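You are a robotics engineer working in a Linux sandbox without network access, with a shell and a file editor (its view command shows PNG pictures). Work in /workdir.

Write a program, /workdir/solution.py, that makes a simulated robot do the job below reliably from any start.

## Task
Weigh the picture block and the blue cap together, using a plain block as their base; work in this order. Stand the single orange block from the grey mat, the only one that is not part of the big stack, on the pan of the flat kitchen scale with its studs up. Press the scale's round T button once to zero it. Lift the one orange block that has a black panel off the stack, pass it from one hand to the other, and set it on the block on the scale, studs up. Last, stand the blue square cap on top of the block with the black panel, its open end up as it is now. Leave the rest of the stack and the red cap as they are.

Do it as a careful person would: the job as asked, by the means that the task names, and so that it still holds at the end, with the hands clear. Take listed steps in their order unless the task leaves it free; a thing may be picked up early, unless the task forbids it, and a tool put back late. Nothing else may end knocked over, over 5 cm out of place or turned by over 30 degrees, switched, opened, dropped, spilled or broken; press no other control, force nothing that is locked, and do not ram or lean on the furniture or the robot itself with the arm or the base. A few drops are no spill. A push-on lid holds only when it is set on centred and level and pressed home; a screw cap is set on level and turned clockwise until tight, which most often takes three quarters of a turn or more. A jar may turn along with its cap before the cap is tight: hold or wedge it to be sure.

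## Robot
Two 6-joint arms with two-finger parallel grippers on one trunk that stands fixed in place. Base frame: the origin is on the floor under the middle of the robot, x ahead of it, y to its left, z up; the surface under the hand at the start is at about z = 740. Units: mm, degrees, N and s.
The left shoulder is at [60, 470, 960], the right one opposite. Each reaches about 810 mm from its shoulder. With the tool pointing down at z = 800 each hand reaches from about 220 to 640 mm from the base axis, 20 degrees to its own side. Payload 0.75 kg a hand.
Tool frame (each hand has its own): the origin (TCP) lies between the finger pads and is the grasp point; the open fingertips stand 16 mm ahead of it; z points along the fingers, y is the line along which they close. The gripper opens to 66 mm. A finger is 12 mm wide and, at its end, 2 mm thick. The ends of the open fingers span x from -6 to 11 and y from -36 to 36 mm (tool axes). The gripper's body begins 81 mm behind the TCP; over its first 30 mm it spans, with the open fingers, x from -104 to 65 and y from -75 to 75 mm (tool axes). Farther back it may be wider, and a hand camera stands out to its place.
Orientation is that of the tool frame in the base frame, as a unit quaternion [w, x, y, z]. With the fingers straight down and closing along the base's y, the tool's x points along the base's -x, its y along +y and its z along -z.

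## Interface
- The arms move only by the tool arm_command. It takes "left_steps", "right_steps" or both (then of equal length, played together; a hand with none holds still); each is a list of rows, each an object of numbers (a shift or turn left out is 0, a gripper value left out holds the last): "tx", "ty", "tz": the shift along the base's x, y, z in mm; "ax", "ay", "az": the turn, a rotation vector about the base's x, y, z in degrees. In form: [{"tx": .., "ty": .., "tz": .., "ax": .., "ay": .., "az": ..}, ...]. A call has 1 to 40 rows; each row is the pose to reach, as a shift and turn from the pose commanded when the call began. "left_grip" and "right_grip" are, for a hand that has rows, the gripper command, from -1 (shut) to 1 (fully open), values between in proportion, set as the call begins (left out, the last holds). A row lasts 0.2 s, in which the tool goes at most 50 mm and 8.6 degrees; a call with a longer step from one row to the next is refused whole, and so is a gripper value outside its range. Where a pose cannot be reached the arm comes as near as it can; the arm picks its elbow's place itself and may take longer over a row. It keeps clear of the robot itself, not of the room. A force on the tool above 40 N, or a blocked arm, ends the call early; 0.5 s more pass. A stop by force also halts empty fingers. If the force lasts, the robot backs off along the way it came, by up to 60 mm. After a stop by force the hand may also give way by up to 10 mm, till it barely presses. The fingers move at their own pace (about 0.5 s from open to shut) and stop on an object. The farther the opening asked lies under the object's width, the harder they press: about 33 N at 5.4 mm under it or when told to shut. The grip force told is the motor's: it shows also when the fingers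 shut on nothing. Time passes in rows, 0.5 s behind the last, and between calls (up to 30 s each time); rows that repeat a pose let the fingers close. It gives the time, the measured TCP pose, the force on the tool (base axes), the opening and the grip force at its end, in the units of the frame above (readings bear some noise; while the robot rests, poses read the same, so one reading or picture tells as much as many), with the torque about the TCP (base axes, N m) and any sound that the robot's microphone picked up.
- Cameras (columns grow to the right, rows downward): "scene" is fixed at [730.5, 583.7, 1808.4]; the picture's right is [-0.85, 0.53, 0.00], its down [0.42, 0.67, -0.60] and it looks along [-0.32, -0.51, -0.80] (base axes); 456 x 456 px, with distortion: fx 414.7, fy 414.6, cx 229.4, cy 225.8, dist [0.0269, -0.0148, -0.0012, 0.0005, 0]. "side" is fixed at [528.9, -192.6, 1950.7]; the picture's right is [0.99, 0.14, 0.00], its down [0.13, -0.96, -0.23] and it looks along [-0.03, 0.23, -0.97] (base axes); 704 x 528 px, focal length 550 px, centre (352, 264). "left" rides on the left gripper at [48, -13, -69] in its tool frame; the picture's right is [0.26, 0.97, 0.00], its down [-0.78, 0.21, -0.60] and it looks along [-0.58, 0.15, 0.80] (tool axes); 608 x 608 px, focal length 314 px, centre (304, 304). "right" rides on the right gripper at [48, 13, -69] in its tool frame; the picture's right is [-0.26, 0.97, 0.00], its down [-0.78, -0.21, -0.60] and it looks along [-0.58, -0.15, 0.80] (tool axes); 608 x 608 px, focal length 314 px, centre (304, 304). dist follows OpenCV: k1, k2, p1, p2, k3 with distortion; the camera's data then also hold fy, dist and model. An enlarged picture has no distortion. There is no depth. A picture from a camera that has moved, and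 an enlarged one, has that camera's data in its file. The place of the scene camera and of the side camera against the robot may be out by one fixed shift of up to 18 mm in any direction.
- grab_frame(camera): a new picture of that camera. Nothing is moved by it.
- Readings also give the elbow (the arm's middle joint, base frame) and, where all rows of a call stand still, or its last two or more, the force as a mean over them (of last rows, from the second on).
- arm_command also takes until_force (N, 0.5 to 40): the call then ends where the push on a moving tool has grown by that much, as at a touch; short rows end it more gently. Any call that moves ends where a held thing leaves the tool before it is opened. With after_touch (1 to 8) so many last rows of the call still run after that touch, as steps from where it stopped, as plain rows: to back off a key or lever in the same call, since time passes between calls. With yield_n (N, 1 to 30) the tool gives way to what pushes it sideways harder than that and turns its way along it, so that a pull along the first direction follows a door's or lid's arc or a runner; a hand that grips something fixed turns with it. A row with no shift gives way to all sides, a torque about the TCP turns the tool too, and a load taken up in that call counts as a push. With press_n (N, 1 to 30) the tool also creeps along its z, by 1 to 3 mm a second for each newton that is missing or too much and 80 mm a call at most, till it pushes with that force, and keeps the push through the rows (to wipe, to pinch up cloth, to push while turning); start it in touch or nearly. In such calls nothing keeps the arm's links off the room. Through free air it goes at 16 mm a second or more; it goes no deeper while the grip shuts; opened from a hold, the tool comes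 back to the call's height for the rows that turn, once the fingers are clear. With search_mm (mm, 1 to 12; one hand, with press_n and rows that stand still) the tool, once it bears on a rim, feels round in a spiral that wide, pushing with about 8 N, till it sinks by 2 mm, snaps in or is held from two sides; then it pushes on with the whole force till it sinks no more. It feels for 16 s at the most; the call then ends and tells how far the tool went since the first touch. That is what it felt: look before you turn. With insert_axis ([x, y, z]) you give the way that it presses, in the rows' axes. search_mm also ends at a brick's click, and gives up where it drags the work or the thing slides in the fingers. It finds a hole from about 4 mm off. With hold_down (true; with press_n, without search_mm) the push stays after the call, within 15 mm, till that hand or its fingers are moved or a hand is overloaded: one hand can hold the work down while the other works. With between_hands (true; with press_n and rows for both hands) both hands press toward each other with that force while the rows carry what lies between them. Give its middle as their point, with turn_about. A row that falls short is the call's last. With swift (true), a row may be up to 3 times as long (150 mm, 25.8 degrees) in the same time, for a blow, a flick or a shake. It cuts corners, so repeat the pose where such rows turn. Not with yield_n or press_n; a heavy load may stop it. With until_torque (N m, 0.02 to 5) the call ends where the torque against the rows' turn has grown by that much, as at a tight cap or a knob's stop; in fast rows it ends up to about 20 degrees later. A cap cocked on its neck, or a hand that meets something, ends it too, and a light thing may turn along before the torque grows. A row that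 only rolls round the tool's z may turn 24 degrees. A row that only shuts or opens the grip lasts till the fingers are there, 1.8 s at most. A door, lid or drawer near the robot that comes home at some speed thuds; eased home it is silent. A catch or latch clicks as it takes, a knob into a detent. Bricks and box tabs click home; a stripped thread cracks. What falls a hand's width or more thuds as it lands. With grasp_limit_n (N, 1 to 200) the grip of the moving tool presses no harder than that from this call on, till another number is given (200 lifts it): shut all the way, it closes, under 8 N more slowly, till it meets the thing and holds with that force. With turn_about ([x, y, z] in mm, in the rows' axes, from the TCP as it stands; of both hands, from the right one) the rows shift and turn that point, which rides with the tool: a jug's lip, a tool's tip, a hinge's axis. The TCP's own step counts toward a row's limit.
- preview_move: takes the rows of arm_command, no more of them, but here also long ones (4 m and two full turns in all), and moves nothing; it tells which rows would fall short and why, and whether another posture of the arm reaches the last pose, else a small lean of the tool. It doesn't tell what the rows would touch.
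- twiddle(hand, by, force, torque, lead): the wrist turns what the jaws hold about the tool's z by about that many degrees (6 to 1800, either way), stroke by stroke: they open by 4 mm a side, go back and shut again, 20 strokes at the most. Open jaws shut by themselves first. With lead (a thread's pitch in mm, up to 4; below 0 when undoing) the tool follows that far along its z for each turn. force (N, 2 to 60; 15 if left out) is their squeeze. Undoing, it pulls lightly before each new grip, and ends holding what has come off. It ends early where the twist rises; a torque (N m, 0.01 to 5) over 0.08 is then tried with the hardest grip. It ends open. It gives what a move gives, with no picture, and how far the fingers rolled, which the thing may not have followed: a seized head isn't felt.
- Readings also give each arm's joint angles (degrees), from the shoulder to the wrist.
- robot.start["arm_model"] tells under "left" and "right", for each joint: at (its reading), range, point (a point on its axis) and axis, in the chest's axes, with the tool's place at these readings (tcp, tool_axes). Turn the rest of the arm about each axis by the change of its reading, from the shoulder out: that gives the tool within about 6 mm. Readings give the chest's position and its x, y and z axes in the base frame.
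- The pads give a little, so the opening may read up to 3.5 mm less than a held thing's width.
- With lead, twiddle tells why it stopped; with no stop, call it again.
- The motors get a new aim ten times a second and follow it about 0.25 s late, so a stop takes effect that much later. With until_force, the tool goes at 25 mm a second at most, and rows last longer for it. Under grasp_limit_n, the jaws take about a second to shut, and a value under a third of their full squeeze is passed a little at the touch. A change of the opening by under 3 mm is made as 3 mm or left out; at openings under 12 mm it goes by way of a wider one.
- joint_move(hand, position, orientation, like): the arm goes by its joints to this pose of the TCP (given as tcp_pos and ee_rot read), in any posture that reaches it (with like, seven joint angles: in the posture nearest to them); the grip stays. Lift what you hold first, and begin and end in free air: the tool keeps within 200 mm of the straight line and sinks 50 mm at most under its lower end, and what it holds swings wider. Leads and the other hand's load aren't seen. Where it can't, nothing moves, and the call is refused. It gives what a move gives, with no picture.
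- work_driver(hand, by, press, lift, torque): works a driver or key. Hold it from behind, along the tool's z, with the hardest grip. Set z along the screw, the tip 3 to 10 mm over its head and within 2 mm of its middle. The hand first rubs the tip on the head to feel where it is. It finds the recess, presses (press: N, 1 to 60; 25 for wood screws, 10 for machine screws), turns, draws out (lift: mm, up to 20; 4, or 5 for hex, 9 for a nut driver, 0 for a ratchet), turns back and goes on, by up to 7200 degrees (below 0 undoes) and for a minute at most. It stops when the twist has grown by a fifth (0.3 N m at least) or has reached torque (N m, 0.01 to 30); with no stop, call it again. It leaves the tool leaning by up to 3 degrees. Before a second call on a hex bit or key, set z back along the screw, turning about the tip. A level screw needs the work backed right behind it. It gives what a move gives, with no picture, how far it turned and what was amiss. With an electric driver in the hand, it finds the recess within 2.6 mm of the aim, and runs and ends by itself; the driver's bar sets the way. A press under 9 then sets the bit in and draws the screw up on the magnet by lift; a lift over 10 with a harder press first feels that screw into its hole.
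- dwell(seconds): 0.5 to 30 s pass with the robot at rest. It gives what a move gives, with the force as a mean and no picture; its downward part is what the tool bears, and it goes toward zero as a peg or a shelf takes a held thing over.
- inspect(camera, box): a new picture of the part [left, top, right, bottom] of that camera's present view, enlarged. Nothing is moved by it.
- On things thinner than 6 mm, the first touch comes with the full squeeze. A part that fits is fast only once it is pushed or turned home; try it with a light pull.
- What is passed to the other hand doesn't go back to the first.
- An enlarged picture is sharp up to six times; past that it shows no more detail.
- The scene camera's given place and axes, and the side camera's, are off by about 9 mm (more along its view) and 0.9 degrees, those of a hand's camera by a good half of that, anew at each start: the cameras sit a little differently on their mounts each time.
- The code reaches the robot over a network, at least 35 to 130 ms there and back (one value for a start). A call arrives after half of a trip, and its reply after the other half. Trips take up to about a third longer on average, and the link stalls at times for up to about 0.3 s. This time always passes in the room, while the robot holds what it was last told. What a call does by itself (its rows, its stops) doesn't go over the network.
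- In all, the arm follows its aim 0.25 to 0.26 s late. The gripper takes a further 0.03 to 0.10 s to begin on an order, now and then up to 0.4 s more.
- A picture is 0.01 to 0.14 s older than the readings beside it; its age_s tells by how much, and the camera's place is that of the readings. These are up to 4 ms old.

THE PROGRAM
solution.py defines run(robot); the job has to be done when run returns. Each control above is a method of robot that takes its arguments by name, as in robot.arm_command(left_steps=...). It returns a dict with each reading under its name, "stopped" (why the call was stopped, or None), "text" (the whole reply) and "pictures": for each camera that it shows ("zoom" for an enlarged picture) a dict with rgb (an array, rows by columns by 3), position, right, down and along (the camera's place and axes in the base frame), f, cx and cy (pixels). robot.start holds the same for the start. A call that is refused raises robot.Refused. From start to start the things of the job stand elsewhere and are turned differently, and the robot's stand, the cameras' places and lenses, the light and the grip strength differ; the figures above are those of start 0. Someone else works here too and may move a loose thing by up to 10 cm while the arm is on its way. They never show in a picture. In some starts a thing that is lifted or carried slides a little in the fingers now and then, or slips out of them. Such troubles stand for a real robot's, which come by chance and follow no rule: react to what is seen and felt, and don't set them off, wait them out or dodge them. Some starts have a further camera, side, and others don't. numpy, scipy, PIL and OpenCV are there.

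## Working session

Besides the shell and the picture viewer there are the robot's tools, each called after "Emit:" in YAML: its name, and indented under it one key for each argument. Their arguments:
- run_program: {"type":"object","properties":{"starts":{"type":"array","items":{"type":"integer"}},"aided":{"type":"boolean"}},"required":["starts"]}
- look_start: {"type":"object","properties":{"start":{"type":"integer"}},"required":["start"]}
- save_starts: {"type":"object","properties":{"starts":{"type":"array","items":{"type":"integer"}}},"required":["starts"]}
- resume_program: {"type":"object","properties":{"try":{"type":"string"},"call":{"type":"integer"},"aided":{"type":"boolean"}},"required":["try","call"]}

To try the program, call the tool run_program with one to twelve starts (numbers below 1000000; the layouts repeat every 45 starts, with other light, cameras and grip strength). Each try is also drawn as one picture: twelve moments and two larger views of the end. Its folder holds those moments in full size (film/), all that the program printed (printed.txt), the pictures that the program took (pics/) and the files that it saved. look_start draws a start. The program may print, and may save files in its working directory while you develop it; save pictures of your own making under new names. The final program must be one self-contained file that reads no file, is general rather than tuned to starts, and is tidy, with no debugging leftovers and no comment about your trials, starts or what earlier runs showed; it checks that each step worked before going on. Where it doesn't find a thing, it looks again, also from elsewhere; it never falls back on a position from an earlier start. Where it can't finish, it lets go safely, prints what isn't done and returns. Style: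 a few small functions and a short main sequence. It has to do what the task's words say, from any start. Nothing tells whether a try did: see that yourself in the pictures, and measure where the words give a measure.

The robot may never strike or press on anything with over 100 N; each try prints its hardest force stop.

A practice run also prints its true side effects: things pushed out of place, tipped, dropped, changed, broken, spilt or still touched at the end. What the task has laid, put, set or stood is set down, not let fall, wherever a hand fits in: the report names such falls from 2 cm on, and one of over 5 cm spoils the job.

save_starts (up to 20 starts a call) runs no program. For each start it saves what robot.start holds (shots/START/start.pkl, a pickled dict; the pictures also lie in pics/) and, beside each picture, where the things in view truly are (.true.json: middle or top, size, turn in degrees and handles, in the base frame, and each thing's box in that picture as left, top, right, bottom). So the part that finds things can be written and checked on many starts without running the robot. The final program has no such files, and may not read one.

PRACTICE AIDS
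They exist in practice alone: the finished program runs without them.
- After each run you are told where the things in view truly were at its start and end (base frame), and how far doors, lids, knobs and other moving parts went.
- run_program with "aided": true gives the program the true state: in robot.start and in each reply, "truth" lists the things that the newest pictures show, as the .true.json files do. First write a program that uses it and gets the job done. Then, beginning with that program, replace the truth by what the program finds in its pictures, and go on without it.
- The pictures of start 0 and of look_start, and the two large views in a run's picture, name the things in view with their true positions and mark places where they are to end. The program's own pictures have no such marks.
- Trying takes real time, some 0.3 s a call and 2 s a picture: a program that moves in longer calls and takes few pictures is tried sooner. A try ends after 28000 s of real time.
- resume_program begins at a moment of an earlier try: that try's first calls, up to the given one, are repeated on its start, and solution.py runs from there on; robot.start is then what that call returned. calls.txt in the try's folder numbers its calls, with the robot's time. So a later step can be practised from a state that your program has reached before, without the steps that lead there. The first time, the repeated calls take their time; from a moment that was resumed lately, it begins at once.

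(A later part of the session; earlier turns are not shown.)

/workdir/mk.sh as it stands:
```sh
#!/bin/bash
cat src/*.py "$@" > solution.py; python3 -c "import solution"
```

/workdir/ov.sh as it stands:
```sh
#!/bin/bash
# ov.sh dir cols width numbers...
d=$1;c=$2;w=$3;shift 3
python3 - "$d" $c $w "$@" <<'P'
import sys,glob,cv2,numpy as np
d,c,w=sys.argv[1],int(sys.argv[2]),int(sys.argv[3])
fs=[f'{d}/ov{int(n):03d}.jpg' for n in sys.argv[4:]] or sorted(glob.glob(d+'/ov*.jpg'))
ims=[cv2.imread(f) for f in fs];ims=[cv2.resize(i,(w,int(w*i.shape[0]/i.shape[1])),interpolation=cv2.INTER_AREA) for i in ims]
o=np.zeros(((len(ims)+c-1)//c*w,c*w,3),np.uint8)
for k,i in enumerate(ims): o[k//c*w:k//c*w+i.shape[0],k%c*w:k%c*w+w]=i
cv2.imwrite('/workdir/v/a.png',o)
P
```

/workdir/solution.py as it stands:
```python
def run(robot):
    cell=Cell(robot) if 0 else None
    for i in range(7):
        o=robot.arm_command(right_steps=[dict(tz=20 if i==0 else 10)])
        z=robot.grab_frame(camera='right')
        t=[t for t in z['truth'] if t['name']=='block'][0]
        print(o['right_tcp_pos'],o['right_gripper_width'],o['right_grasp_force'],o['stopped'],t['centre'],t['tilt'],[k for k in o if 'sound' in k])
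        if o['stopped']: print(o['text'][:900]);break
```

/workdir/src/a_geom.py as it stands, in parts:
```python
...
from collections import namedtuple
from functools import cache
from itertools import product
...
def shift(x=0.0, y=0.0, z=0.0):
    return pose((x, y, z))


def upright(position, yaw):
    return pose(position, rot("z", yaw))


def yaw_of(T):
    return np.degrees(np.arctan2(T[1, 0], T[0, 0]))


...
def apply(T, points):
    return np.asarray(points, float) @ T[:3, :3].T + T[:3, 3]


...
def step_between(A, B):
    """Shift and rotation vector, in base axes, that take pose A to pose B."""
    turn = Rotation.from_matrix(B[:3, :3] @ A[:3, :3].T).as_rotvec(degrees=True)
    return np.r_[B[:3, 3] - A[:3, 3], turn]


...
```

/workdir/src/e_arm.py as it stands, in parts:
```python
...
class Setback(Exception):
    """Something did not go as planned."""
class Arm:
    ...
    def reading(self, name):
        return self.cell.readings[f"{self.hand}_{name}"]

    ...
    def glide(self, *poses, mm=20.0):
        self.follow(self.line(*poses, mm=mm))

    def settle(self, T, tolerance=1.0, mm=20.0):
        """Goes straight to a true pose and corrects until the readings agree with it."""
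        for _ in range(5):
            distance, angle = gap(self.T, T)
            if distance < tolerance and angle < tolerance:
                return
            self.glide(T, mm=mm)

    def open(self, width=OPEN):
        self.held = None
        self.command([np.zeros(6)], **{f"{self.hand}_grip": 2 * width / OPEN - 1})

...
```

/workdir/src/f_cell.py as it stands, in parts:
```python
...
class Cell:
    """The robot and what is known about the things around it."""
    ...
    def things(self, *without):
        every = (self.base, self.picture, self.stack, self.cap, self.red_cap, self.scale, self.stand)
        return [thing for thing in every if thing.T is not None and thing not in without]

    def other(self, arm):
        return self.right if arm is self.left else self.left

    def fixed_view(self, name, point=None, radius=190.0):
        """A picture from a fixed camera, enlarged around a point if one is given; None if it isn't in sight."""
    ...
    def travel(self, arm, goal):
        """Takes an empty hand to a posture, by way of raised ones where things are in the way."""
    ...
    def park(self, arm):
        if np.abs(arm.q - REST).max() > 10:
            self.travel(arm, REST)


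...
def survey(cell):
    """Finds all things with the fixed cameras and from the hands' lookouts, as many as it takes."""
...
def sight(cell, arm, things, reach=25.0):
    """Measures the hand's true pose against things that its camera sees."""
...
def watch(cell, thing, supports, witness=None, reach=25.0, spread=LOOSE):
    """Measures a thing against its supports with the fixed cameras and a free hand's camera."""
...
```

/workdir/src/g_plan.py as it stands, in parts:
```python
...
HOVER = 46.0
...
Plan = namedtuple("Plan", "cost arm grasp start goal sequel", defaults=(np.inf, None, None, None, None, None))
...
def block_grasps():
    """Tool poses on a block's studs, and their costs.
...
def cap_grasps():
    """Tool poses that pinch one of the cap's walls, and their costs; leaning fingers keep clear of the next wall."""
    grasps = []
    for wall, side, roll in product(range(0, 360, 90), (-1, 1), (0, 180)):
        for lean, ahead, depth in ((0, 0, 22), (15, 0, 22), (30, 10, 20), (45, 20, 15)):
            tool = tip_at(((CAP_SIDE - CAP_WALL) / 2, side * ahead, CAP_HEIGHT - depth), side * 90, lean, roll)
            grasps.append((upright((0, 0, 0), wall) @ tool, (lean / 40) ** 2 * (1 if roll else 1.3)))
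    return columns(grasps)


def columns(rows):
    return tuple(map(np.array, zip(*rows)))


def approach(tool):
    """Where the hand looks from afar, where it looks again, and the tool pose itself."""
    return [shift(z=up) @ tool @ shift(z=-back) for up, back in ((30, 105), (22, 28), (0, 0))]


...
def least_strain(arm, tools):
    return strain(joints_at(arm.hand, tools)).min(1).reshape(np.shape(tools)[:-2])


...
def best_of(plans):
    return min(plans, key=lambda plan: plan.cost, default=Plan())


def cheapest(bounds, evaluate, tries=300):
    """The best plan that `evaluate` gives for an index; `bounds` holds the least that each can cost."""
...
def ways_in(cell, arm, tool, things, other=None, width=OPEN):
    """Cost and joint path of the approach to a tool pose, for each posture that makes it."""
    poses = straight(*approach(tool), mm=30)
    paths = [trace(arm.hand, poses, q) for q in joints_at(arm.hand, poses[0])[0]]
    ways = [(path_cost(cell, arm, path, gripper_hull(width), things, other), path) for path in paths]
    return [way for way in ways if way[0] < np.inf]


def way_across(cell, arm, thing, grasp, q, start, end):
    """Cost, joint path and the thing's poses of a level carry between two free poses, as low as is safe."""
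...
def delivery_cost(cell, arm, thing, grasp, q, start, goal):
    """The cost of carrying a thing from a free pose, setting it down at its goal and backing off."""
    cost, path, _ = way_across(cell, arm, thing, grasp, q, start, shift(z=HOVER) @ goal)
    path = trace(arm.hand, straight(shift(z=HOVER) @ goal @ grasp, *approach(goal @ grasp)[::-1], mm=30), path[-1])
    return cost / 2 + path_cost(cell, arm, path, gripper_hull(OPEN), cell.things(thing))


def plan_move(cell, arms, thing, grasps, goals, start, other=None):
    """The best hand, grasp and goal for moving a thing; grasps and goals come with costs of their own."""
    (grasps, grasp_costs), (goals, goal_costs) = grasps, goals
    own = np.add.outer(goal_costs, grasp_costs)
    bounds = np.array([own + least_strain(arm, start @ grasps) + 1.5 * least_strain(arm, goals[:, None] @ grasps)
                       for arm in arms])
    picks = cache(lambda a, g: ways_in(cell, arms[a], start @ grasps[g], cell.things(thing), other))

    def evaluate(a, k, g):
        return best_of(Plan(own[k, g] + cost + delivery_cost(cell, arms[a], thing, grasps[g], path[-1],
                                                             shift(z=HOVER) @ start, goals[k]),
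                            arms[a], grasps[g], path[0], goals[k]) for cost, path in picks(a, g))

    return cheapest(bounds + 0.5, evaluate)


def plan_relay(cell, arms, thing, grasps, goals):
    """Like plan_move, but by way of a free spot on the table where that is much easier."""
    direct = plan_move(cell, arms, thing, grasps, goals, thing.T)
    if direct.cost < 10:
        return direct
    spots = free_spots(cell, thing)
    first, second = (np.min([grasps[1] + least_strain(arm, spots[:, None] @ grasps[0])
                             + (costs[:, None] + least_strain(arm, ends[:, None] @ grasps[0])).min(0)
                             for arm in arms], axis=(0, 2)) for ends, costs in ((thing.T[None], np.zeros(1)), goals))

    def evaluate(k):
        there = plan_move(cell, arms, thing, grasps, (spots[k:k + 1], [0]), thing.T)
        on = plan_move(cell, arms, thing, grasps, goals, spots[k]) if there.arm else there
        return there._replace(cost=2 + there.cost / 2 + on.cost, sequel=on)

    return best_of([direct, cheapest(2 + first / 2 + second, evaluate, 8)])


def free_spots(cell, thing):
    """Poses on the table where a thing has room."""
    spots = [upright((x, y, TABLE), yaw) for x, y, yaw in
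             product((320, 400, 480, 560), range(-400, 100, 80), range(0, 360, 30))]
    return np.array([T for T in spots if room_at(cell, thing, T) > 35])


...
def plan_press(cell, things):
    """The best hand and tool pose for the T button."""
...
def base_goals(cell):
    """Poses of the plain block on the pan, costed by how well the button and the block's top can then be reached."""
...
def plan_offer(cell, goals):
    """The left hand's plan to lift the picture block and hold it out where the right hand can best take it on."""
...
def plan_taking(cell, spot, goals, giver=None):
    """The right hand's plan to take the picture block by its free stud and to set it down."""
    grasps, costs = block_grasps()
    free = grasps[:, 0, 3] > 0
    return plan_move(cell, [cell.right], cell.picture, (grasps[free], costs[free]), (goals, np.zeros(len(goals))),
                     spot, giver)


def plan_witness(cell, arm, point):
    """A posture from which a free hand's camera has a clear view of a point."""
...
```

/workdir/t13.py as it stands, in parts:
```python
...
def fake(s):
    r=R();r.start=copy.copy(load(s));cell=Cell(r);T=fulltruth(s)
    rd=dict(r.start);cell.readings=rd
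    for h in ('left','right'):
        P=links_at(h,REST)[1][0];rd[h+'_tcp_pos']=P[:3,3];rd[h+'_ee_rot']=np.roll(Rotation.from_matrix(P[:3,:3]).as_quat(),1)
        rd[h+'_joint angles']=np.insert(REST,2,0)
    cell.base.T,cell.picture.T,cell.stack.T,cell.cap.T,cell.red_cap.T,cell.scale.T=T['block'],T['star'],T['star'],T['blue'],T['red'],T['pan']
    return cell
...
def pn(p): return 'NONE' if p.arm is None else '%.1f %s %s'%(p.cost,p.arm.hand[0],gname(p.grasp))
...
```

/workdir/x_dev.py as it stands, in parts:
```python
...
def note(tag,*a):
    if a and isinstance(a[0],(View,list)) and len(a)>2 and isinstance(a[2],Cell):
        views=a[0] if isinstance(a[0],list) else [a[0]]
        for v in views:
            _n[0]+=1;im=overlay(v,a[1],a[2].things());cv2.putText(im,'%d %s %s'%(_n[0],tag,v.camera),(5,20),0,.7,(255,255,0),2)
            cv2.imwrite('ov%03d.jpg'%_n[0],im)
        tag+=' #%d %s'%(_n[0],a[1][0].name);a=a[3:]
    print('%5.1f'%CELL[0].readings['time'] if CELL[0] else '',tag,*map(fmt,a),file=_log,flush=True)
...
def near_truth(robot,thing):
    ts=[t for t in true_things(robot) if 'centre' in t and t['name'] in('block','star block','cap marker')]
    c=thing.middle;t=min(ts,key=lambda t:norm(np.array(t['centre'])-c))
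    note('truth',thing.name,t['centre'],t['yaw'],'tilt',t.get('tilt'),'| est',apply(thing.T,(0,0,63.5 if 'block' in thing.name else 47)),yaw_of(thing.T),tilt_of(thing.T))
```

```bash
cd /workdir && python3 - <<'E'
s=open('src/g_plan.py').read()
s=s.replace("((0, 0, 22), (15, 0, 22), (30, 10, 20), (45, 20, 15))","((0, 0, 22), (15, 0, 22), (30, 10, 20), (45, 20, 15), (55, 22, 12))")
s=s.replace("(lean / 40) ** 2 * (1 if roll else 1.3)))","(lean / 42) ** 4 + (lean / 60) * (1 if roll else 1.3)))")
s=s.replace("product((320, 400, 480, 560), range(-400, 100, 80), range(0, 360, 30))","product(range(250, 600, 75), range(-360, 100, 40), range(0, 360, 30))")
open('src/g_plan.py','w').write(s)
E
cat > t15.py <<'E'
from t13 import *
for s in map(int,sys.argv[1:]):
    c=fake(s)
    p=plan_relay(c,[c.left,c.right],c.base,block_grasps(),base_goals(c));c.base.T=(p.sequel or p).goal;G=c.base.T@shift(z=BODY);c.picture.T=G;t0=time.time()
    goals=columns((G@upright((0,0,STUD_TOP),y),0) for y in range(0,360,15))
    d=[pn(plan_move(c,[a],c.cap,cap_grasps(),goals,c.cap.T)) for a in (c.left,c.right)]
    p=plan_relay(c,[c.left,c.right],c.cap,cap_grasps(),goals);print(s,d,' | cap '+pn(p)+(' via %s '%p.goal[:2,3]+pn(p.sequel) if p.sequel else '')+' (%.0fs)'%(time.time()-t0),flush=True)
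E
(OMP_NUM_THREADS=1 python3 t15.py 1 2 5 10 11 13 > /tmp/a.txt &  OMP_NUM_THREADS=1 python3 t15.py 19 20 21 22 28 29 > /tmp/b.txt; wait); cat /tmp/a.txt /tmp/b.txt
```

```text
1 ['NONE', 'NONE']  | cap 5.4 r s30u via [250.   0.] 2.0 l a15u (20s)
2 ['38.6 l s55u', '11.2 r s55u']  | cap 4.6 r s0 via [250.   0.] 2.1 l s30u (19s)
5 ['NONE', '6.0 r s55u']  | cap 6.0 r s55u (1s)
10 ['NONE', '9.0 r a55u']  | cap 4.7 r s0 via [250.   0.] 2.0 l s30u (18s)
11 ['14.6 l a55u', 'NONE']  | cap 4.6 r a0 via [250.   0.] 2.0 l a15u (22s)
13 ['NONE', 'NONE']  | cap 5.0 r s0 via [250.   0.] 2.2 l s30u (21s)
19 ['NONE', '11.9 r a55u']  | cap 4.6 r a0 via [250.   0.] 2.1 l a30u (16s)
20 ['NONE', '6.1 r a55u']  | cap 6.1 r a55u (2s)
21 ['NONE', '5.3 r s45u']  | cap 5.3 r s45u (1s)
22 ['NONE', '6.1 r a45u']  | cap 6.1 r a45u (1s)
28 ['7.9 l a55u', '11.4 r s55u']  | cap 7.9 l a55u (4s)
29 ['NONE', '6.9 r s55u']  | cap 6.9 r s55u (0s)
```

```bash
cd /workdir && python3 - <<'E'
s=open('src/g_plan.py').read()
s=s.replace(", (45, 20, 15), (55, 22, 12))",", (45, 20, 15))")
a=s.index('def plan_move');b=s.index('def plan_relay')
s=s[:a]+'''def plan_move(cell, arms, thing, grasps, goals, start, other=None):
    """The best hand, grasp and goal for moving a thing; grasps and goals come with costs of their own."""
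    (grasps, grasp_costs), (goals, goal_costs) = grasps, goals
    own = np.add.outer(grasp_costs, goal_costs)
    bounds = np.array([own + least_strain(arm, start @ grasps)[:, None]
                       + 1.5 * least_strain(arm, goals @ grasps[:, None]) + 0.5 for arm in arms])

    def deliver(arm, g, cost, path, k):
        cost += delivery_cost(cell, arm, thing, grasps[g], path[-1], shift(z=HOVER) @ start, goals[k])
        return Plan(own[g, k] + cost, arm, grasps[g], path[0], goals[k])

    def evaluate(a, g):
        return best_of(cheapest(bounds[a, g] + cost, partial(deliver, arms[a], g, cost, path), 6)
                       for cost, path in ways_in(cell, arms[a], start @ grasps[g], cell.things(thing), other))

    return cheapest(bounds.min(-1), evaluate)


'''+s[b:]
s=s.replace("if direct.cost < 10:","if direct.cost < 7:")
s=s.replace("return best_of([direct, cheapest(2 + first / 2 + second, evaluate, 8)])","return best_of([direct, cheapest(3 + first / 2 + second, evaluate, 8)])").replace("cost=2 + there.cost / 2","cost=3 + there.cost / 2")
open('src/g_plan.py','w').write(s)
s=open('src/a_geom.py').read()
s=s.replace("import cache","import cache, partial")
open('src/a_geom.py','w').write(s)
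E
(OMP_NUM_THREADS=1 python3 t13.py 0 15 > /tmp/a.txt &  OMP_NUM_THREADS=1 python3 t13.py 15 30 > /tmp/b.txt; wait); cat /tmp/a.txt /tmp/b.txt | cut -c1-160
```

```text
 0 base 3.5 r a70u [10  0] 99 (0s) | press 0.9 r s15 | pass 6.9 l a70u [ 470 -110  940] -29 2.4 r s45d (3s) | cap 3.3 r s30u (1s)
 1 base 6.4 r s30u via [ 325. -160.] 59 2.6 l s45u [ 0 15] 89 (4s) | press 1.1 l a15 | pass 9.8 l a70u [470 -30 860] -75 3.5 r a70u (0s) | cap 3.8 l a30u (1s)
 2 base 3.7 r s45d [0 0] 119 (0s) | press 0.9 l s15 | pass 7.3 l a70u [ 470 -110  790] -29 4.0 r s45d (1s) | cap 5.6 r s0 via (10s)
 3 base 2.0 r s15u [0 0] 100 (0s) | press 0.9 r s15 | pass 6.9 l a70u [ 540 -110  860] -29 2.5 r s45d (3s) | cap 2.4 r s30u (2s)
 4 base 1.2 r s15u [0 0] 89 (0s) | press 1.1 r s15 | pass 6.8 l a70u [470  50 860] -29 3.1 r s45d (2s) | cap 2.0 r s30u (3s)
 5 base 2.5 r s45u [0 0] 100 (0s) | press 1.0 l s15 | pass 8.2 l a70u [ 470 -110  860] -15 3.4 r s45d (2s) | cap 6.5 r s15d via (12s)
 6 base 2.0 r s15d [0 0] 89 (0s) | press 1.1 r a15u | pass 6.8 l a70u [470  50 860] -29 3.1 r s45d (3s) | cap 2.0 r a30u (1s)
 7 base 5.6 r a70u [  0 -15] 89 (0s) | press 1.1 l s15 | pass 9.0 l a70d [ 470 -110  790] -75 3.3 r a70u (1s) | cap 2.4 l s30u (1s)
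 8 base 2.5 r s30d [0 0] 99 (0s) | press 0.9 r s15 | pass 7.2 l a70u [ 470 -190  860] -45 1.9 r s30d (2s) | cap 3.0 r a30u (1s)
 9 base 2.1 r s30d [0 0] 100 (0s) | press 0.9 r s15 | pass 7.2 l a70u [ 470 -190  860] -45 1.9 r s30d (2s) | cap 3.1 r s30u (2s)
10 base 2.8 r s45u [0 0] 109 (0s) | press 0.9 l s15 | pass 8.8 l a70u [ 470 -110  860] -29 4.8 r s60d (2s) | cap 5.7 r s0 via (11s)
11 base 3.6 r a70u [0 0] 89 (0s) | press 1.1 l s15 | pass 9.7 l a70u [470 -30 860] -75 3.5 r a70u (0s) | cap 5.6 r a0 via (11s)
12 base 4.5 r s45d [0 0] 109 (0s) | press 1.2 r a15d | pass 7.1 l a70u [ 470 -110  860] -29 2.3 r s30d (1s) | cap 3.8 r s45u (2s)
13 base 6.6 r a70d via [250.  80.] -90 1.4 l s15u [0 0] 89 (3s) | press 1.1 l s15 | pass 10.6 l a70d [470 -30 860] -75 3.4 r a70u (1s) | cap 5.8 r s15u via (13s
14 base 1.4 r s0 [0 0] 89 (0s) | press 1.1 r s15 | pass 6.9 l a70u [ 540 -110  860] -29 2.6 r s45d (3s) | cap 2.3 r s30d (3s)
15 base 1.3 r s15u [0 0] 100 (0s) | press 0.9 r s15 | pass 6.9 l a70u [ 470 -110  940] -29 2.4 r s45d (3s) | cap 3.1 r a30d (2s)
16 base 3.3 r s60u [0 0] 119 (0s) | press 0.9 l s15 | pass 8.4 l a70u [470 -30 790] -29 5.1 r s60d (0s) | cap 2.3 l a30u (1s)
17 base 1.3 r s15u [0 0] 100 (0s) | press 0.9 r s15 | pass 7.6 l a70u [ 540 -110  860] -29 2.6 r s45d (2s) | cap 2.7 r s30d (1s)
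18 base 3.0 r a70u [0 0] 89 (0s) | press 1.1 r a15u | pass 7.2 l a70u [ 470 -110  940] -29 2.7 r s45d (3s) | cap 3.5 r a45u (1s)
19 base 2.5 r s45u [0 0] 109 (0s) | press 0.9 l s15 | pass 10.1 l a70u [ 470 -110  790] -29 5.3 r s60d (2s) | cap 5.6 r a0 via (10s)
20 base 3.0 r s45d [0 0] 109 (0s) | press 1.0 l s15 | pass 8.0 l a70u [ 470 -110  860] -15 3.1 r s45d (2s) | cap 5.9 r s0 via (6s)
21 base 4.1 r a70d [0 0] 99 (0s) | press 0.9 l s15 | pass 7.0 l a70u [ 470 -110  790] -15 3.1 r s45d (1s) | cap 5.3 r s45u (0s)
22 base 2.4 r s30d [0 0] 109 (0s) | press 0.9 l s15 | pass 6.7 l a70u [ 470 -110  790] -15 2.8 r s45d (1s) | cap 6.1 r a45u (1s)
23 base 1.3 r s0 [0 0] 89 (0s) | press 1.1 r s15 | pass 6.8 l a70u [470  50 860] -29 3.1 r s45d (2s) | cap 2.0 r s30u (2s)
24 base 4.1 r s45d [0 0] 119 (0s) | press 1.0 l s15 | pass 7.5 l a70u [ 470 -110  860] -15 2.8 r s45d (2s) | cap 4.0 l s45u (1s)
25 base 5.6 r s30d via [400.  40.] -90 1.2 l s15d [0 0] 79 (2s) | press 1.9 l s30 | pass 14.5 l a70d [470 -30 790] -75 7.6 r a70u (1s) | cap 1.7 l s15u (2s)
26 base 1.3 r s15u [0 0] 100 (0s) | press 0.9 r s15 | pass 6.9 l a70u [ 470 -110  940] -29 2.4 r s45d (3s) | cap 2.7 r s30u (0s)
27 base 2.6 r s45u [0 0] 99 (0s) | press 1.0 r s15 | pass 7.1 l a70u [ 470 -190  860] -45 2.6 r s45d (3s) | cap 4.6 r s45u (0s)
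28 base 2.5 r s45u [0 0] 109 (0s) | press 0.9 l s15 | pass 10.1 l a70u [ 470 -110  790] -29 5.3 r s60d (2s) | cap 5.6 r s0 via (10s)
29 base 2.6 r s45u [0 0] 109 (0s) | press 1.0 l s15 | pass 7.8 l a70u [ 470 -110  860] -29 3.5 r s45d (1s) | cap 6.3 r s15d via (12s)
```

```bash
cd /workdir && cat > src/h_steps.py <<'E'
# ---------------------------------------------------------------- handling things

STUD_GRIP = 52.0


def reach(cell, plan, things):
    """Brings the open hand to just before a pose on the first of the things, looking twice on the way."""
    arm = plan.arm
    arm.error = np.eye(4)
    cell.travel(arm, plan.start)
    for span, tolerance in ((30, 2), (12, 1)):
        sight(cell, arm, things, span)
        arm.settle(approach(things[0].T @ plan.grasp)[1], tolerance)


def take(cell, plan, thing, *landmarks):
    """Grips a thing as planned."""
    arm = plan.arm
    reach(cell, plan, [thing, *landmarks])
    arm.settle(thing.T @ plan.grasp, 1.5, mm=10)
    hold = inv(arm.T) @ thing.T
    note("before grip", step_between(thing.T @ plan.grasp, arm.T))
    arm.open(0.0)
    note("gripped", arm.width, arm.reading("grasp_force"), step_between(thing.T @ plan.grasp, arm.T))
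    if abs(arm.width - (CAP_WALL if thing is cell.cap else STUD_GRIP)) > 6:
        raise Setback(f"the fingers missed the {thing.name}")
    arm.held, arm.hold = thing, hold


def carry(cell, arm, end):
    thing, grasp = arm.held, inv(arm.hold)
    route = way_across(cell, arm, thing, grasp, arm.q, thing.T, end)[2]
    arm.glide(*(T @ grasp for T in route[1:]))


def release(cell, arm):
    """Opens the hand and backs it out the way it came in."""
    arm.open()
    arm.glide(*approach(arm.T)[1::-1])


def set_down(cell, arm, goal, supports, witness=None):
    """Lines the held thing up over its goal, lowers it and lets go once it is seen to stand there."""
    thing = arm.held
    over = shift(z=HOVER - 10) @ goal
    for _ in range(3):
        for _ in range(4):
            watch(cell, thing, supports, witness)
            near_truth(cell.robot, thing)
            arm.hold = inv(arm.T) @ thing.T
            distance, angle = gap(thing.T, over)
            if distance < 2.5 and angle < 1.5:
                break
            arm.settle(over @ inv(arm.hold))
        arm.settle(shift(z=20) @ goal @ inv(arm.hold), 2, mm=10)
        note("engaged", step_between(goal, thing.T), arm.reading("wrist_force"))
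        arm.glide(shift(z=-4) @ goal @ inv(arm.hold), mm=6)
        note("down", step_between(goal, thing.T), arm.reading("wrist_force"))
        watch(cell, thing, supports, witness)
        near_truth(cell.robot, thing)
        if abs(thing.T[2, 3] - goal[2, 3]) < 8:
            release(cell, arm)
            thing.T = upright((*thing.T[:2, 3], goal[2, 3]), yaw_of(thing.T))
            return
        arm.glide(shift(z=15) @ arm.T)
    raise Setback(f"the {thing.name} does not sit down")


def post_witness(cell, arm, point):
    """Brings the other hand to where its camera sees a point."""
    plan = plan_witness(cell, cell.other(arm), point)
    note("witness", plan.cost, plan.start)
    if plan.arm:
        plan.arm.error = np.eye(4)
        cell.travel(plan.arm, plan.start)
    return plan.arm


def move(cell, thing, grasps, goals, supports):
    """Moves a thing to one of its goals, by way of the table if no one hand reaches both places."""
    plan = plan_relay(cell, [cell.left, cell.right], thing, grasps, goals)
    note("plan", plan.cost, plan.arm.hand, plan.start, plan.goal[:3, 3], bool(plan.sequel))
    arm = plan.arm
    take(cell, plan, thing)
    arm.glide(shift(z=HOVER) @ arm.T, mm=12)
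    carry(cell, arm, shift(z=HOVER) @ plan.goal)
    witness = post_witness(cell, arm, plan.goal[:3, 3]) if thing is cell.cap and not plan.sequel else None
    set_down(cell, arm, plan.goal, supports, witness)
    cell.park(arm)
    cell.park(cell.other(arm))
    watch(cell, thing, supports, spread=RESTING)
    near_truth(cell.robot, thing)
    if plan.sequel:
        move(cell, thing, grasps, goals, supports)


# ---------------------------------------------------------------- the job

def stand_base(cell):
    move(cell, cell.base, block_grasps(), base_goals(cell), [cell.scale])


def zero_scale(cell):
    plan = plan_press(cell, cell.things(cell.scale))
    arm, tool = plan.arm, cell.scale.T @ plan.grasp
    reach(cell, plan, [cell.scale, cell.base])
    arm.open(0.0)
    arm.settle(shift(z=12) @ tool, mm=10)
    for k in range(4):
        arm.glide(shift(z=-5) @ arm.T if k else shift(z=4) @ tool, mm=5)
        note("press", step_between(tool, arm.T), arm.reading("wrist_force"), cell.readings["text"][:200].replace("\n", "|"))
        note("scale", cell.fixed_view("side", apply(cell.scale.T, BUTTON), 80), [cell.scale], cell)
    arm.glide(shift(z=12) @ tool, *approach(tool)[1::-1])
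    arm.open()
    sight(cell, arm, [cell.scale, cell.base])
    cell.park(arm)


def stack_picture(cell):
    left, right, thing = cell.left, cell.right, cell.picture
    goals = np.array([cell.base.T @ upright((0, 0, BODY), yaw) for yaw in (0, 180)])
    offer = plan_offer(cell, goals)
    note("offer", offer.cost, offer.start, offer.goal[:3, 3], yaw_of(offer.goal))
    take(cell, offer, thing, cell.stack)
    left.glide(shift(z=36) @ left.T, mm=8)
    note("lifted", left.reading("wrist_force"), left.width)
    near_truth(cell.robot, thing)
    left.glide(cell.stack.T @ OFF_STACK @ inv(left.hold))
    carry(cell, left, offer.goal)
    near_truth(cell.robot, thing)
    plan = plan_taking(cell, thing.T, goals)
    note("taking", plan.cost, plan.start)
    take(cell, plan, thing)
    release(cell, left)
    cell.park(left)
    near_truth(cell.robot, thing)
    carry(cell, right, shift(z=HOVER) @ plan.goal)
    set_down(cell, right, plan.goal, [cell.base, cell.scale], post_witness(cell, right, plan.goal[:3, 3]))
    cell.park(left)
    cell.park(right)
    watch(cell, thing, [cell.base, cell.scale], spread=RESTING)


def stand_cap(cell):
    goals = columns((cell.picture.T @ upright((0, 0, STUD_TOP), yaw), 0) for yaw in range(0, 360, 15))
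    move(cell, cell.cap, cap_grasps(), goals, [cell.picture, cell.base, cell.scale])


def run(robot):
    cell = Cell(robot)
    CELL[0] = cell
    survey(cell)
    for step in (stand_base, zero_scale, stack_picture, stand_cap):
        note("STEP", step.__name__)
        step(cell)
E
cat > x_none.py <<'E'
E
./mk.sh x_dev.py
```

```text
(no output)
```

Emit:
run_program:
  starts: [3]
  aided: true

```text
start 3: the program crashed; ended at 138 s after 107 calls; force stops 0; side effects: star blockf2 is still touched; star blockf2 does not stay where it was left; picture: runs/012_start3/film.png
truly, at the start (base frame, mm): block middle [567.0, -220.0, 803.0], turned -62.0 degrees; scale pan top [348.0, -55.0, 758.0], turned -90.0 degrees; scale tare button middle [244.0, -110.0, 759.0], slid to -0.0 (shut 0.0, open 2.0); star block middle [694.0, 233.0, 962.0], turned -93.0 degrees; cap marker middle [256.0, -275.0, 787.0], turned -75.0 degrees; block middle [702.0, 439.0, 962.0], turned -93.0 degrees
truly, at the end (base frame, mm): block middle [350.0, -57.0, 821.0], turned 10.0 degrees; scale tare button middle [244.0, -110.0, 759.0], slid to -0.0 (shut 0.0, open 2.0); star block middle [545.0, -110.0, 919.0], turned -120.0 degrees; cap marker middle [256.0, -275.0, 787.0], turned -75.0 degrees; scale middle [330.0, -55.0, 749.0], turned -90.0 degrees; cap marker middle [340.0, 165.0, 787.0], turned -90.0 degrees; block middle [693.0, 233.0, 860.0], turned -93.0 degrees
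truly, parts that move: scale tare button slides from 0 (shut) to 2 (open) mm: -0 at the start, -0 to -0 on the way, -0 at the end
Traceback (most recent call last):
  File "solution.py", line 1202, in run
    step(cell)
    ~~~~^^^^^^
  File "solution.py", line 1180, in stack_picture
    take(cell, plan, thing)
    ~~~~^^^^^^^^^^^^^^^^^^^
  File "solution.py", line 1066, in take
    reach(cell, plan, [thing, *landmarks])
    ~~~~~^^^^^^^^^^^^^^^^^^^^^^^^^^^^^^^^^
  File "solution.py", line 1056, in reach
    arm.error = np.eye(4)
    ^^^^^^^^^
AttributeError: 'NoneType' object has no attribute 'error' and no __dict__ for setting new attributes
```

```bash
cd /workdir && cat runs/012_start3/log.txt | cut -c1-260; ./ov.sh runs/012_start3 5 300
```

```text
 28.1 STEP stand_base
 28.1 plan 1.88 right [ 35.9  33.7  53.9 -14.9  94.3 -83.1] [345.7 -55.  758.9] False
 35.2 sight #1 plain block 1.00 116 [-3.2  0.8 -4.   2.   0.4  4.4]
 38.3 sight #2 plain block 1.00 91 [ 1.3 -0.8  0.3 -0.   0.8 -0.5]
 46.2 before grip [ 0.8 -0.1 -0.7  0.1 -0.3 -0.2]
 47.6 gripped 51.10 33.50 [ 0.6 -0.2 -0.9 -0.3 -0.5 -0.1]
 53.8 watch #4 plain block ((0.77 236) (0.98 196)) [-0.9 11.1  6.7  1.8 -1.3 -0.2] 3.24
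 53.8 truth plain block (346.00 -43.00 880.00) 10.00 tilt 3 | est [343.2 -43.8 882.4] 99.78 3.24
 58.3 watch #6 plain block ((0.76 233) (0.98 203)) [ 0.6 -0.2 -0.7 -0.2  0.  -0. ] 0.63
 58.3 truth plain block (348.00 -55.00 854.00) 10.00 tilt 1 | est [344.9 -56.  855.6] 99.99 0.63
 60.3 watch #8 plain block ((0.74 227) (0.98 205)) [-0.9 -0.2 -1.1 -0.6  0.1  0.3] 1.14
 60.3 truth plain block (348.00 -56.00 856.00) 10.00 tilt 1 | est [344.2 -55.9 856.5] 100.62 1.14
 64.4 watch #10 plain block ((0.73 224) (0.98 205)) [ 0.2 -0.4 -0.2 -0.1  0.2 -0.1] 0.55
 64.4 truth plain block (349.00 -57.00 856.00) 10.00 tilt 0 | est [345.3 -57.  857.1] 100.06 0.55
 70.3 engaged [-0.4  0.6 20.5  0.2  0.   0.3] (-2.10 -1.00 2.50)
 71.8 down [ 2.5 -1.4 -0.3 -0.1 -0.4  0.1] (0.80 1.90 10.70)
 71.8 watch #12 plain block ((0.74 227) (0.94 203)) [-1.3 -0.9 -1.   0.6  0.6 -0.6] 0.54
 71.8 truth plain block (350.00 -57.00 822.00) 10.00 tilt 0 | est [347.1 -57.8 821.1] 99.49 0.54
 84.9 watch #14 plain block ((0.86 265) (0.98 209)) [ 0.5  0.1 -0.7 -0.   0.   0.2] 0.01
 84.9 truth plain block (350.00 -57.00 821.00) 10.00 tilt 0 | est [347.4 -57.1 821.6] 99.68 0.01
 84.9 STEP zero_scale
 91.0 sight #15 scale 0.58 76 [-6.4  1.7 -2.8  1.   0.9  3.1]
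 92.7 sight #16 scale 0.74 96 [ 3.6 -1.5 -3.   0.5  0.1  0.9]
101.9 press [0.1 0.8 6.1 0.1 0.1 0.3] (-5.10 -11.50 4.40) time: 101.9|left_tcp_pos: [305.1, 473.3, 1196.0]|left_ee_rot: [0.009, -0.003, 1.0, -0.015]|left_wrist_force: [0.6, 0.4, 1.0]|left_moment: [0.01, 0.0, 0.0]|left_gripper_width: 65.9|left_grasp_force: 0.
101.9 scale #17 scale
102.9 press [-0.   2.6  3.7  0.5  0.1  0.4] (-2.60 -3.10 5.70) time: 102.9|left_tcp_pos: [305.1, 473.3, 1196.1]|left_ee_rot: [0.009, -0.003, 1.0, -0.015]|left_wrist_force: [1.1, -0.8, 0.4]|left_moment: [0.0, -0.01, 0.0]|left_gripper_width: 65.9|left_grasp_forc
102.9 scale #18 scale
103.7 press [-0.   2.5  3.6  0.5  0.1  0.4] (-1.90 -2.30 5.70) time: 103.7|left_tcp_pos: [305.1, 473.3, 1196.1]|left_ee_rot: [0.009, -0.003, 1.0, -0.015]|left_wrist_force: [1.0, -0.2, 0.5]|left_moment: [0.01, 0.0, 0.02]|left_gripper_width: 65.9|left_grasp_forc
103.7 scale #19 scale
104.6 press [0.1 2.5 3.5 0.5 0.1 0.4] (-2.00 -2.50 4.90) time: 104.6|left_tcp_pos: [305.1, 473.3, 1196.1]|left_ee_rot: [0.009, -0.003, 1.0, -0.015]|left_wrist_force: [0.4, 0.0, 1.2]|left_moment: [0.01, -0.02, 0.04]|left_gripper_width: 65.9|left_grasp_force:
104.6 scale #20 scale
108.0 sight #21 scale 0.67 87 [-4.1 -1.8  1.2 -0.  -0.1 -0.7]
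113.7 STEP stack_picture
113.7 offer 6.87 [-38.5   3.9 107.3  85.6  33.5  81.4] [ 540. -110.  860.] -30.00
123.3 sight #22 picture block 0.98 111 [-6.1 -8.4 -0.3  3.5 -1.1 -1.9]
125.7 sight #23 picture block 0.93 81 [-3.  -2.2 -1.4  0.5 -0.3 -0.1]
128.3 before grip [-0.8  1.  -0.4 -0.2  0.1 -0. ]
129.8 gripped 51.70 33.40 [-0.2  0.4 -0.5 -0.2 -0.1 -0.1]
131.4 lifted (0.50 -1.40 -10.30) 51.70
131.4 truth picture block (695.00 234.00 988.00) -92.00 tilt 1 | est [688.1 231.4 988.5] -2.21 0.99
137.8 truth picture block (545.00 -110.00 919.00) -120.00 tilt 0 | est [ 536.9 -110.6  921.4] -30.34 0.69
137.8 taking inf None
```

View /workdir/v/a.png

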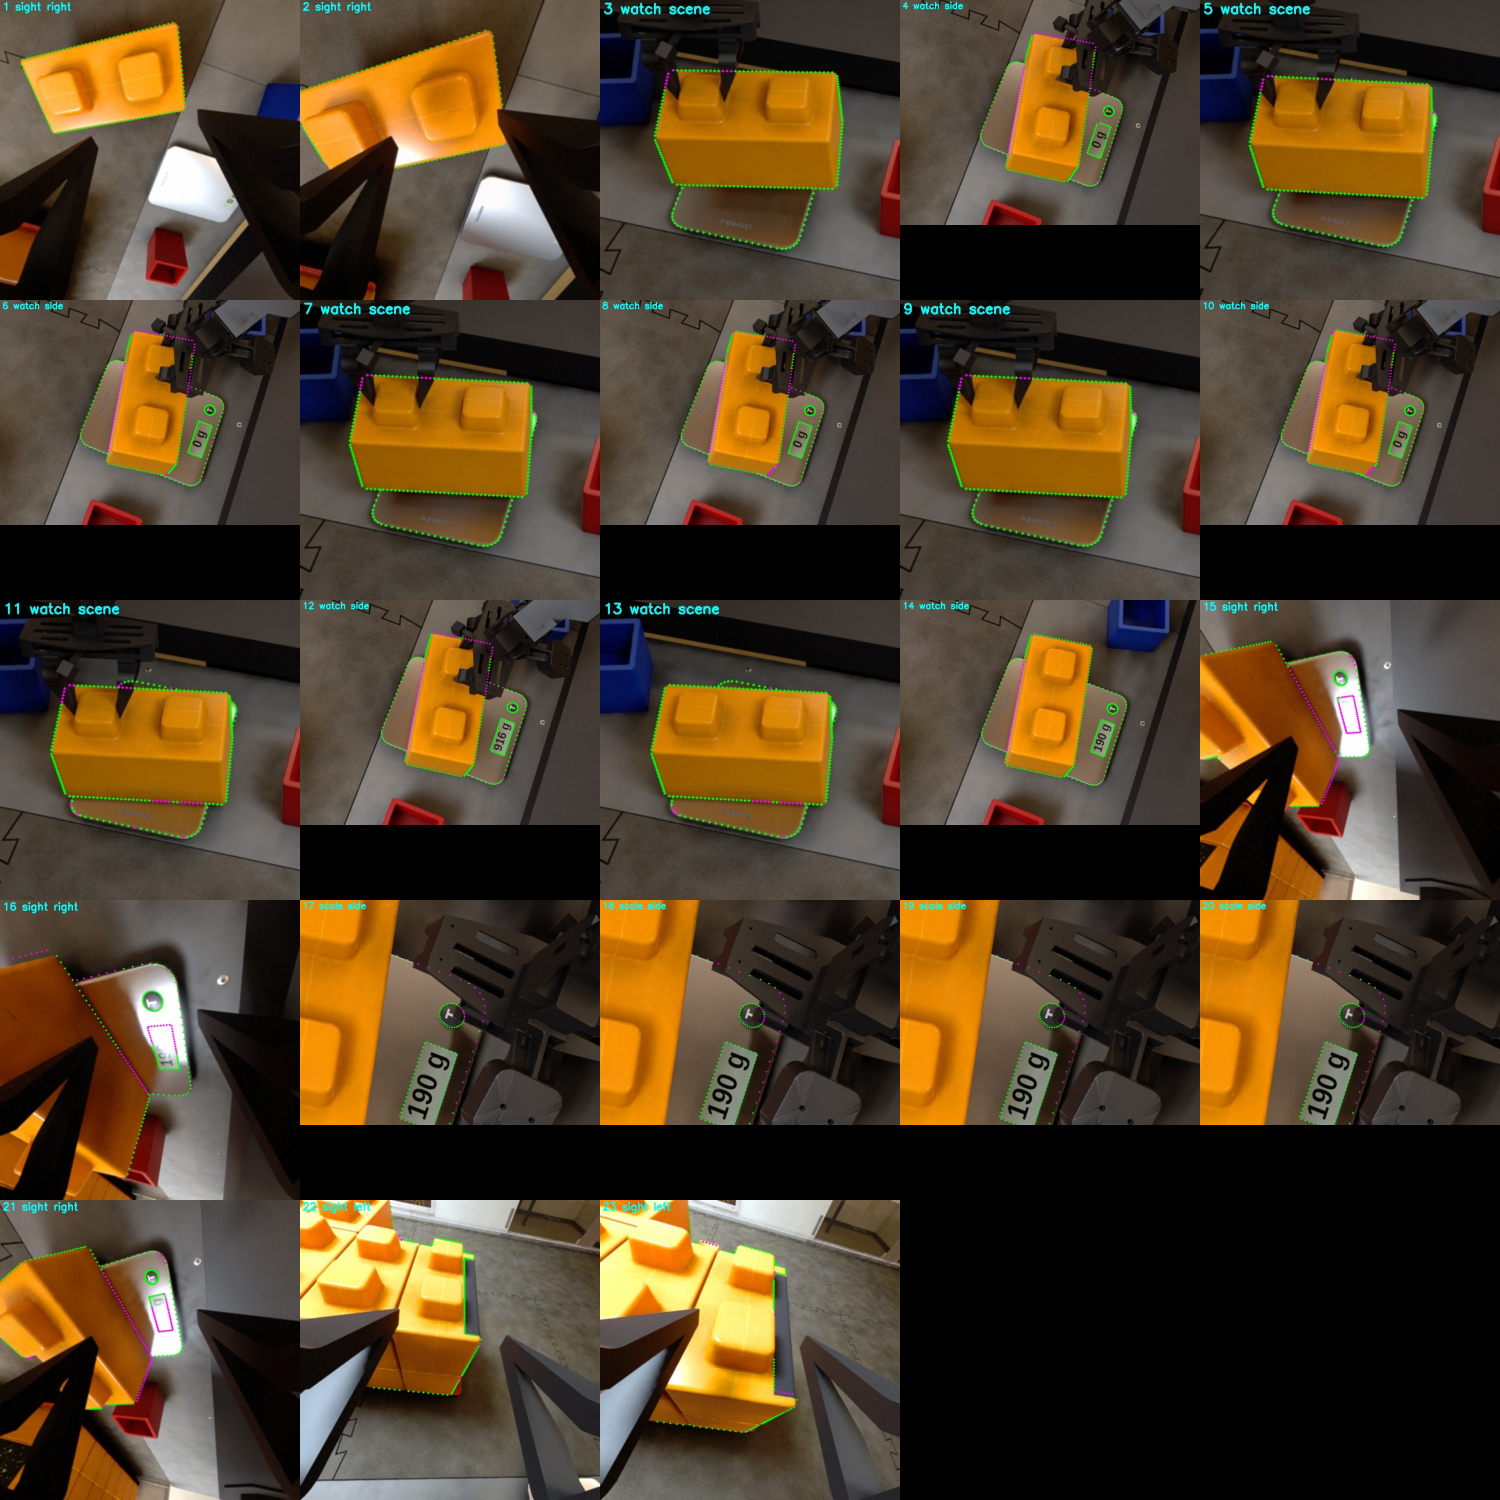

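```bash
cd /workdir && ./ov.sh runs/012_start3 2 640 16 17 15 21; sed -n 50,90p runs/012_start3/calls.txt | cut -c1-200
```

```text
50 64.5 s inspect
51 64.8 s grab_frame
52 65.5 s arm_command
53 66.3 s arm_command
54 67.0 s arm_command
55 67.8 s arm_command
56 68.6 s arm_command
57 69.5 s arm_command
58 70.3 s arm_command
59 71.8 s arm_command
60 71.9 s inspect
61 72.0 s inspect
62 72.2 s grab_frame
63 73.2 s arm_command
64 75.3 s arm_command
65 83.9 s arm_command
66 84.9 s arm_command
67 84.9 s inspect
68 85.0 s inspect
69 85.2 s grab_frame
70 91.0 s arm_command
71 91.1 s grab_frame
72 92.7 s arm_command
73 92.8 s grab_frame
74 93.6 s arm_command
75 94.5 s arm_command
76 95.2 s arm_command
77 96.0 s arm_command
78 97.2 s arm_command
79 98.5 s arm_command
80 99.3 s arm_command
81 100.2 s arm_command
82 100.9 s arm_command
83 101.9 s arm_command
84 101.9 s inspect
85 102.9 s arm_command
86 103.0 s inspect
87 103.7 s arm_command
88 103.8 s inspect
89 104.6 s arm_command
90 104.6 s inspect
```

View /workdir/v/a.png

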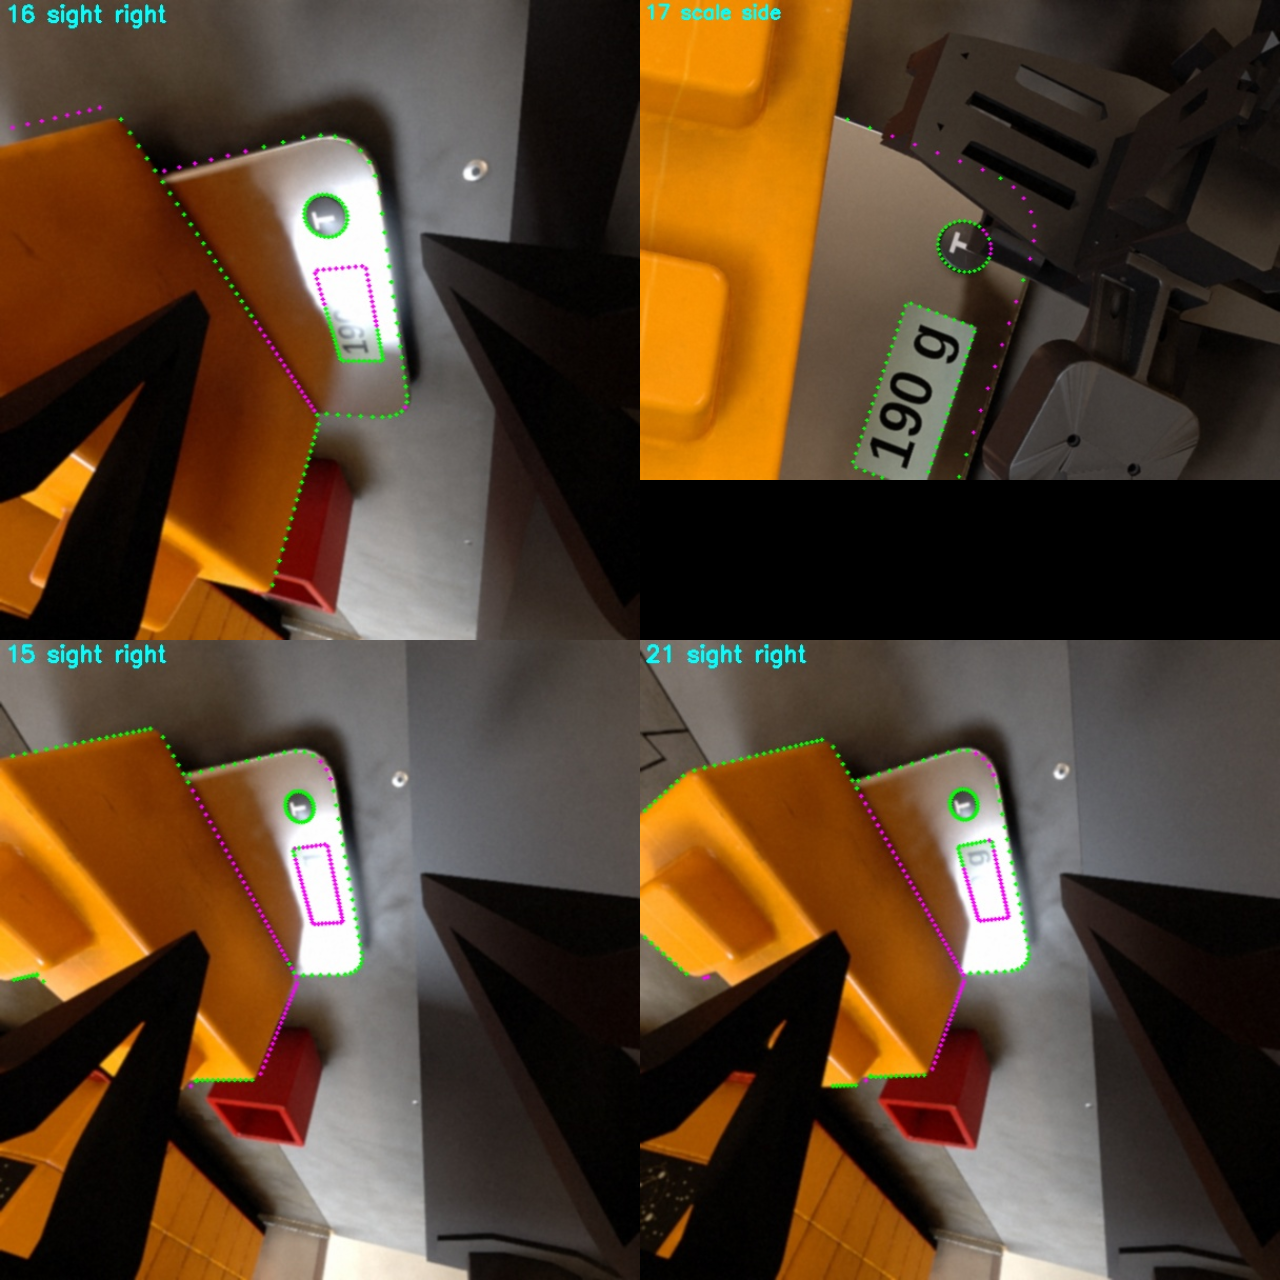

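```bash
cd /workdir && cp solution.py /tmp/sol_keep.py && cat > solution.py <<'E'
import cv2,numpy as np
def run(robot):
    def show(o): print(o['right_tcp_pos'],o['right_wrist_force'],o['right_moment'],o['stopped'],[l for l in o['text'].split('\n') if not l.startswith(('left','right','chest','time'))])
    show(robot.start)
    robot.grab_frame(camera='right')
    for i in range(5):
        show(robot.arm_command(right_steps=[dict(tz=-4)]))
    robot.grab_frame(camera='right')
    robot.inspect(camera='scene',box=[150,190,290,330])
    show(robot.arm_command(right_steps=[dict(tz=-5),dict(tz=-10),dict(tz=-15)]))
    robot.grab_frame(camera='right')
    show(robot.arm_command(right_steps=[dict(tz=20),dict(tz=40)]))
    robot.grab_frame(camera='right')
E
```

```text
(no output)
```

Emit:
resume_program:
  try: "012_start3"
  call: 82
  aided: true

```text
start 3: the program ran to its end; ended at 107 s after 12 calls; force stops 0; side effects: none; picture: runs/013_start3/film.png
truly, at the start (base frame, mm): block middle [567.0, -220.0, 803.0], turned -62.0 degrees; scale pan top [348.0, -55.0, 758.0], turned -90.0 degrees; scale tare button middle [244.0, -110.0, 759.0], slid to -0.0 (shut 0.0, open 2.0); star block middle [694.0, 233.0, 962.0], turned -93.0 degrees; cap marker middle [256.0, -275.0, 787.0], turned -75.0 degrees; block middle [702.0, 439.0, 962.0], turned -93.0 degrees
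truly, at the end (base frame, mm): block middle [350.0, -57.0, 821.0], turned 10.0 degrees; scale pan top [348.0, -55.0, 758.0], turned -90.0 degrees; scale tare button middle [244.0, -110.0, 759.0], slid to -0.0 (shut 0.0, open 2.0); star block middle [694.0, 233.0, 962.0], turned -93.0 degrees; cap marker middle [256.0, -275.0, 787.0], turned -75.0 degrees; scale middle [330.0, -55.0, 749.0], turned -90.0 degrees; cap marker middle [340.0, 165.0, 787.0], turned -90.0 degrees
truly, parts that move: scale tare button slides from 0 (shut) to 2 (open) mm: -0 at the start, -0 to -0 on the way, -0 at the end
[245.0, -111.0, 794.4] [5.0, 14.1, -9.4] [0.31, 0.06, 0.07] None []
[245.5, -110.8, 794.5] [3.5, 12.2, -4.6] [-0.27, 0.06, -0.13] None []
[246.1, -109.4, 794.4] [3.1, 7.3, -0.7] [-0.23, 0.04, -0.07] None []
[245.6, -108.3, 794.3] [0.5, 3.4, 3.8] [-0.27, 0.1, -0.12] None []
[246.3, -106.5, 794.2] [0.0, 3.4, 5.5] [-0.31, 0.06, -0.16] None []
[246.4, -106.4, 790.1] [-0.5, 1.1, 5.3] [-0.29, 0.06, -0.13] None []
[246.2, -106.6, 788.5] [0.5, 1.0, 6.6] [-0.31, 0.08, -0.15] None []
[243.4, -115.6, 810.1] [-1.1, -2.2, -8.9] [0.21, -0.07, 0.13] None []
```

```bash
cd /workdir && cat > solution.py <<'E'
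import cv2,numpy as np
def run(robot):
    def show(o): print(o['right_tcp_pos'],o['right_wrist_force'],o['right_joint angles'],o['stopped'],[l for l in o['text'].split('\n') if not l.startswith(('left','right','chest','time'))])
    show(robot.start)
    print(robot.preview_move(right_steps=[dict(tz=-k) for k in range(5,70,5)])['text'])
    show(robot.arm_command(right_steps=[dict(tz=-k) for k in (5,10,15,20)]))
    for i in range(7):
        show(robot.arm_command(right_steps=[dict(tz=-5)]))
    robot.grab_frame(camera='right')
    robot.inspect(camera='side',box=[200,310,300,385])
    show(robot.arm_command(right_steps=[dict(tz=20),dict(tz=40),dict(tz=70)]))
    robot.inspect(camera='side',box=[200,310,300,385])
E
```

```text
(no output)
```

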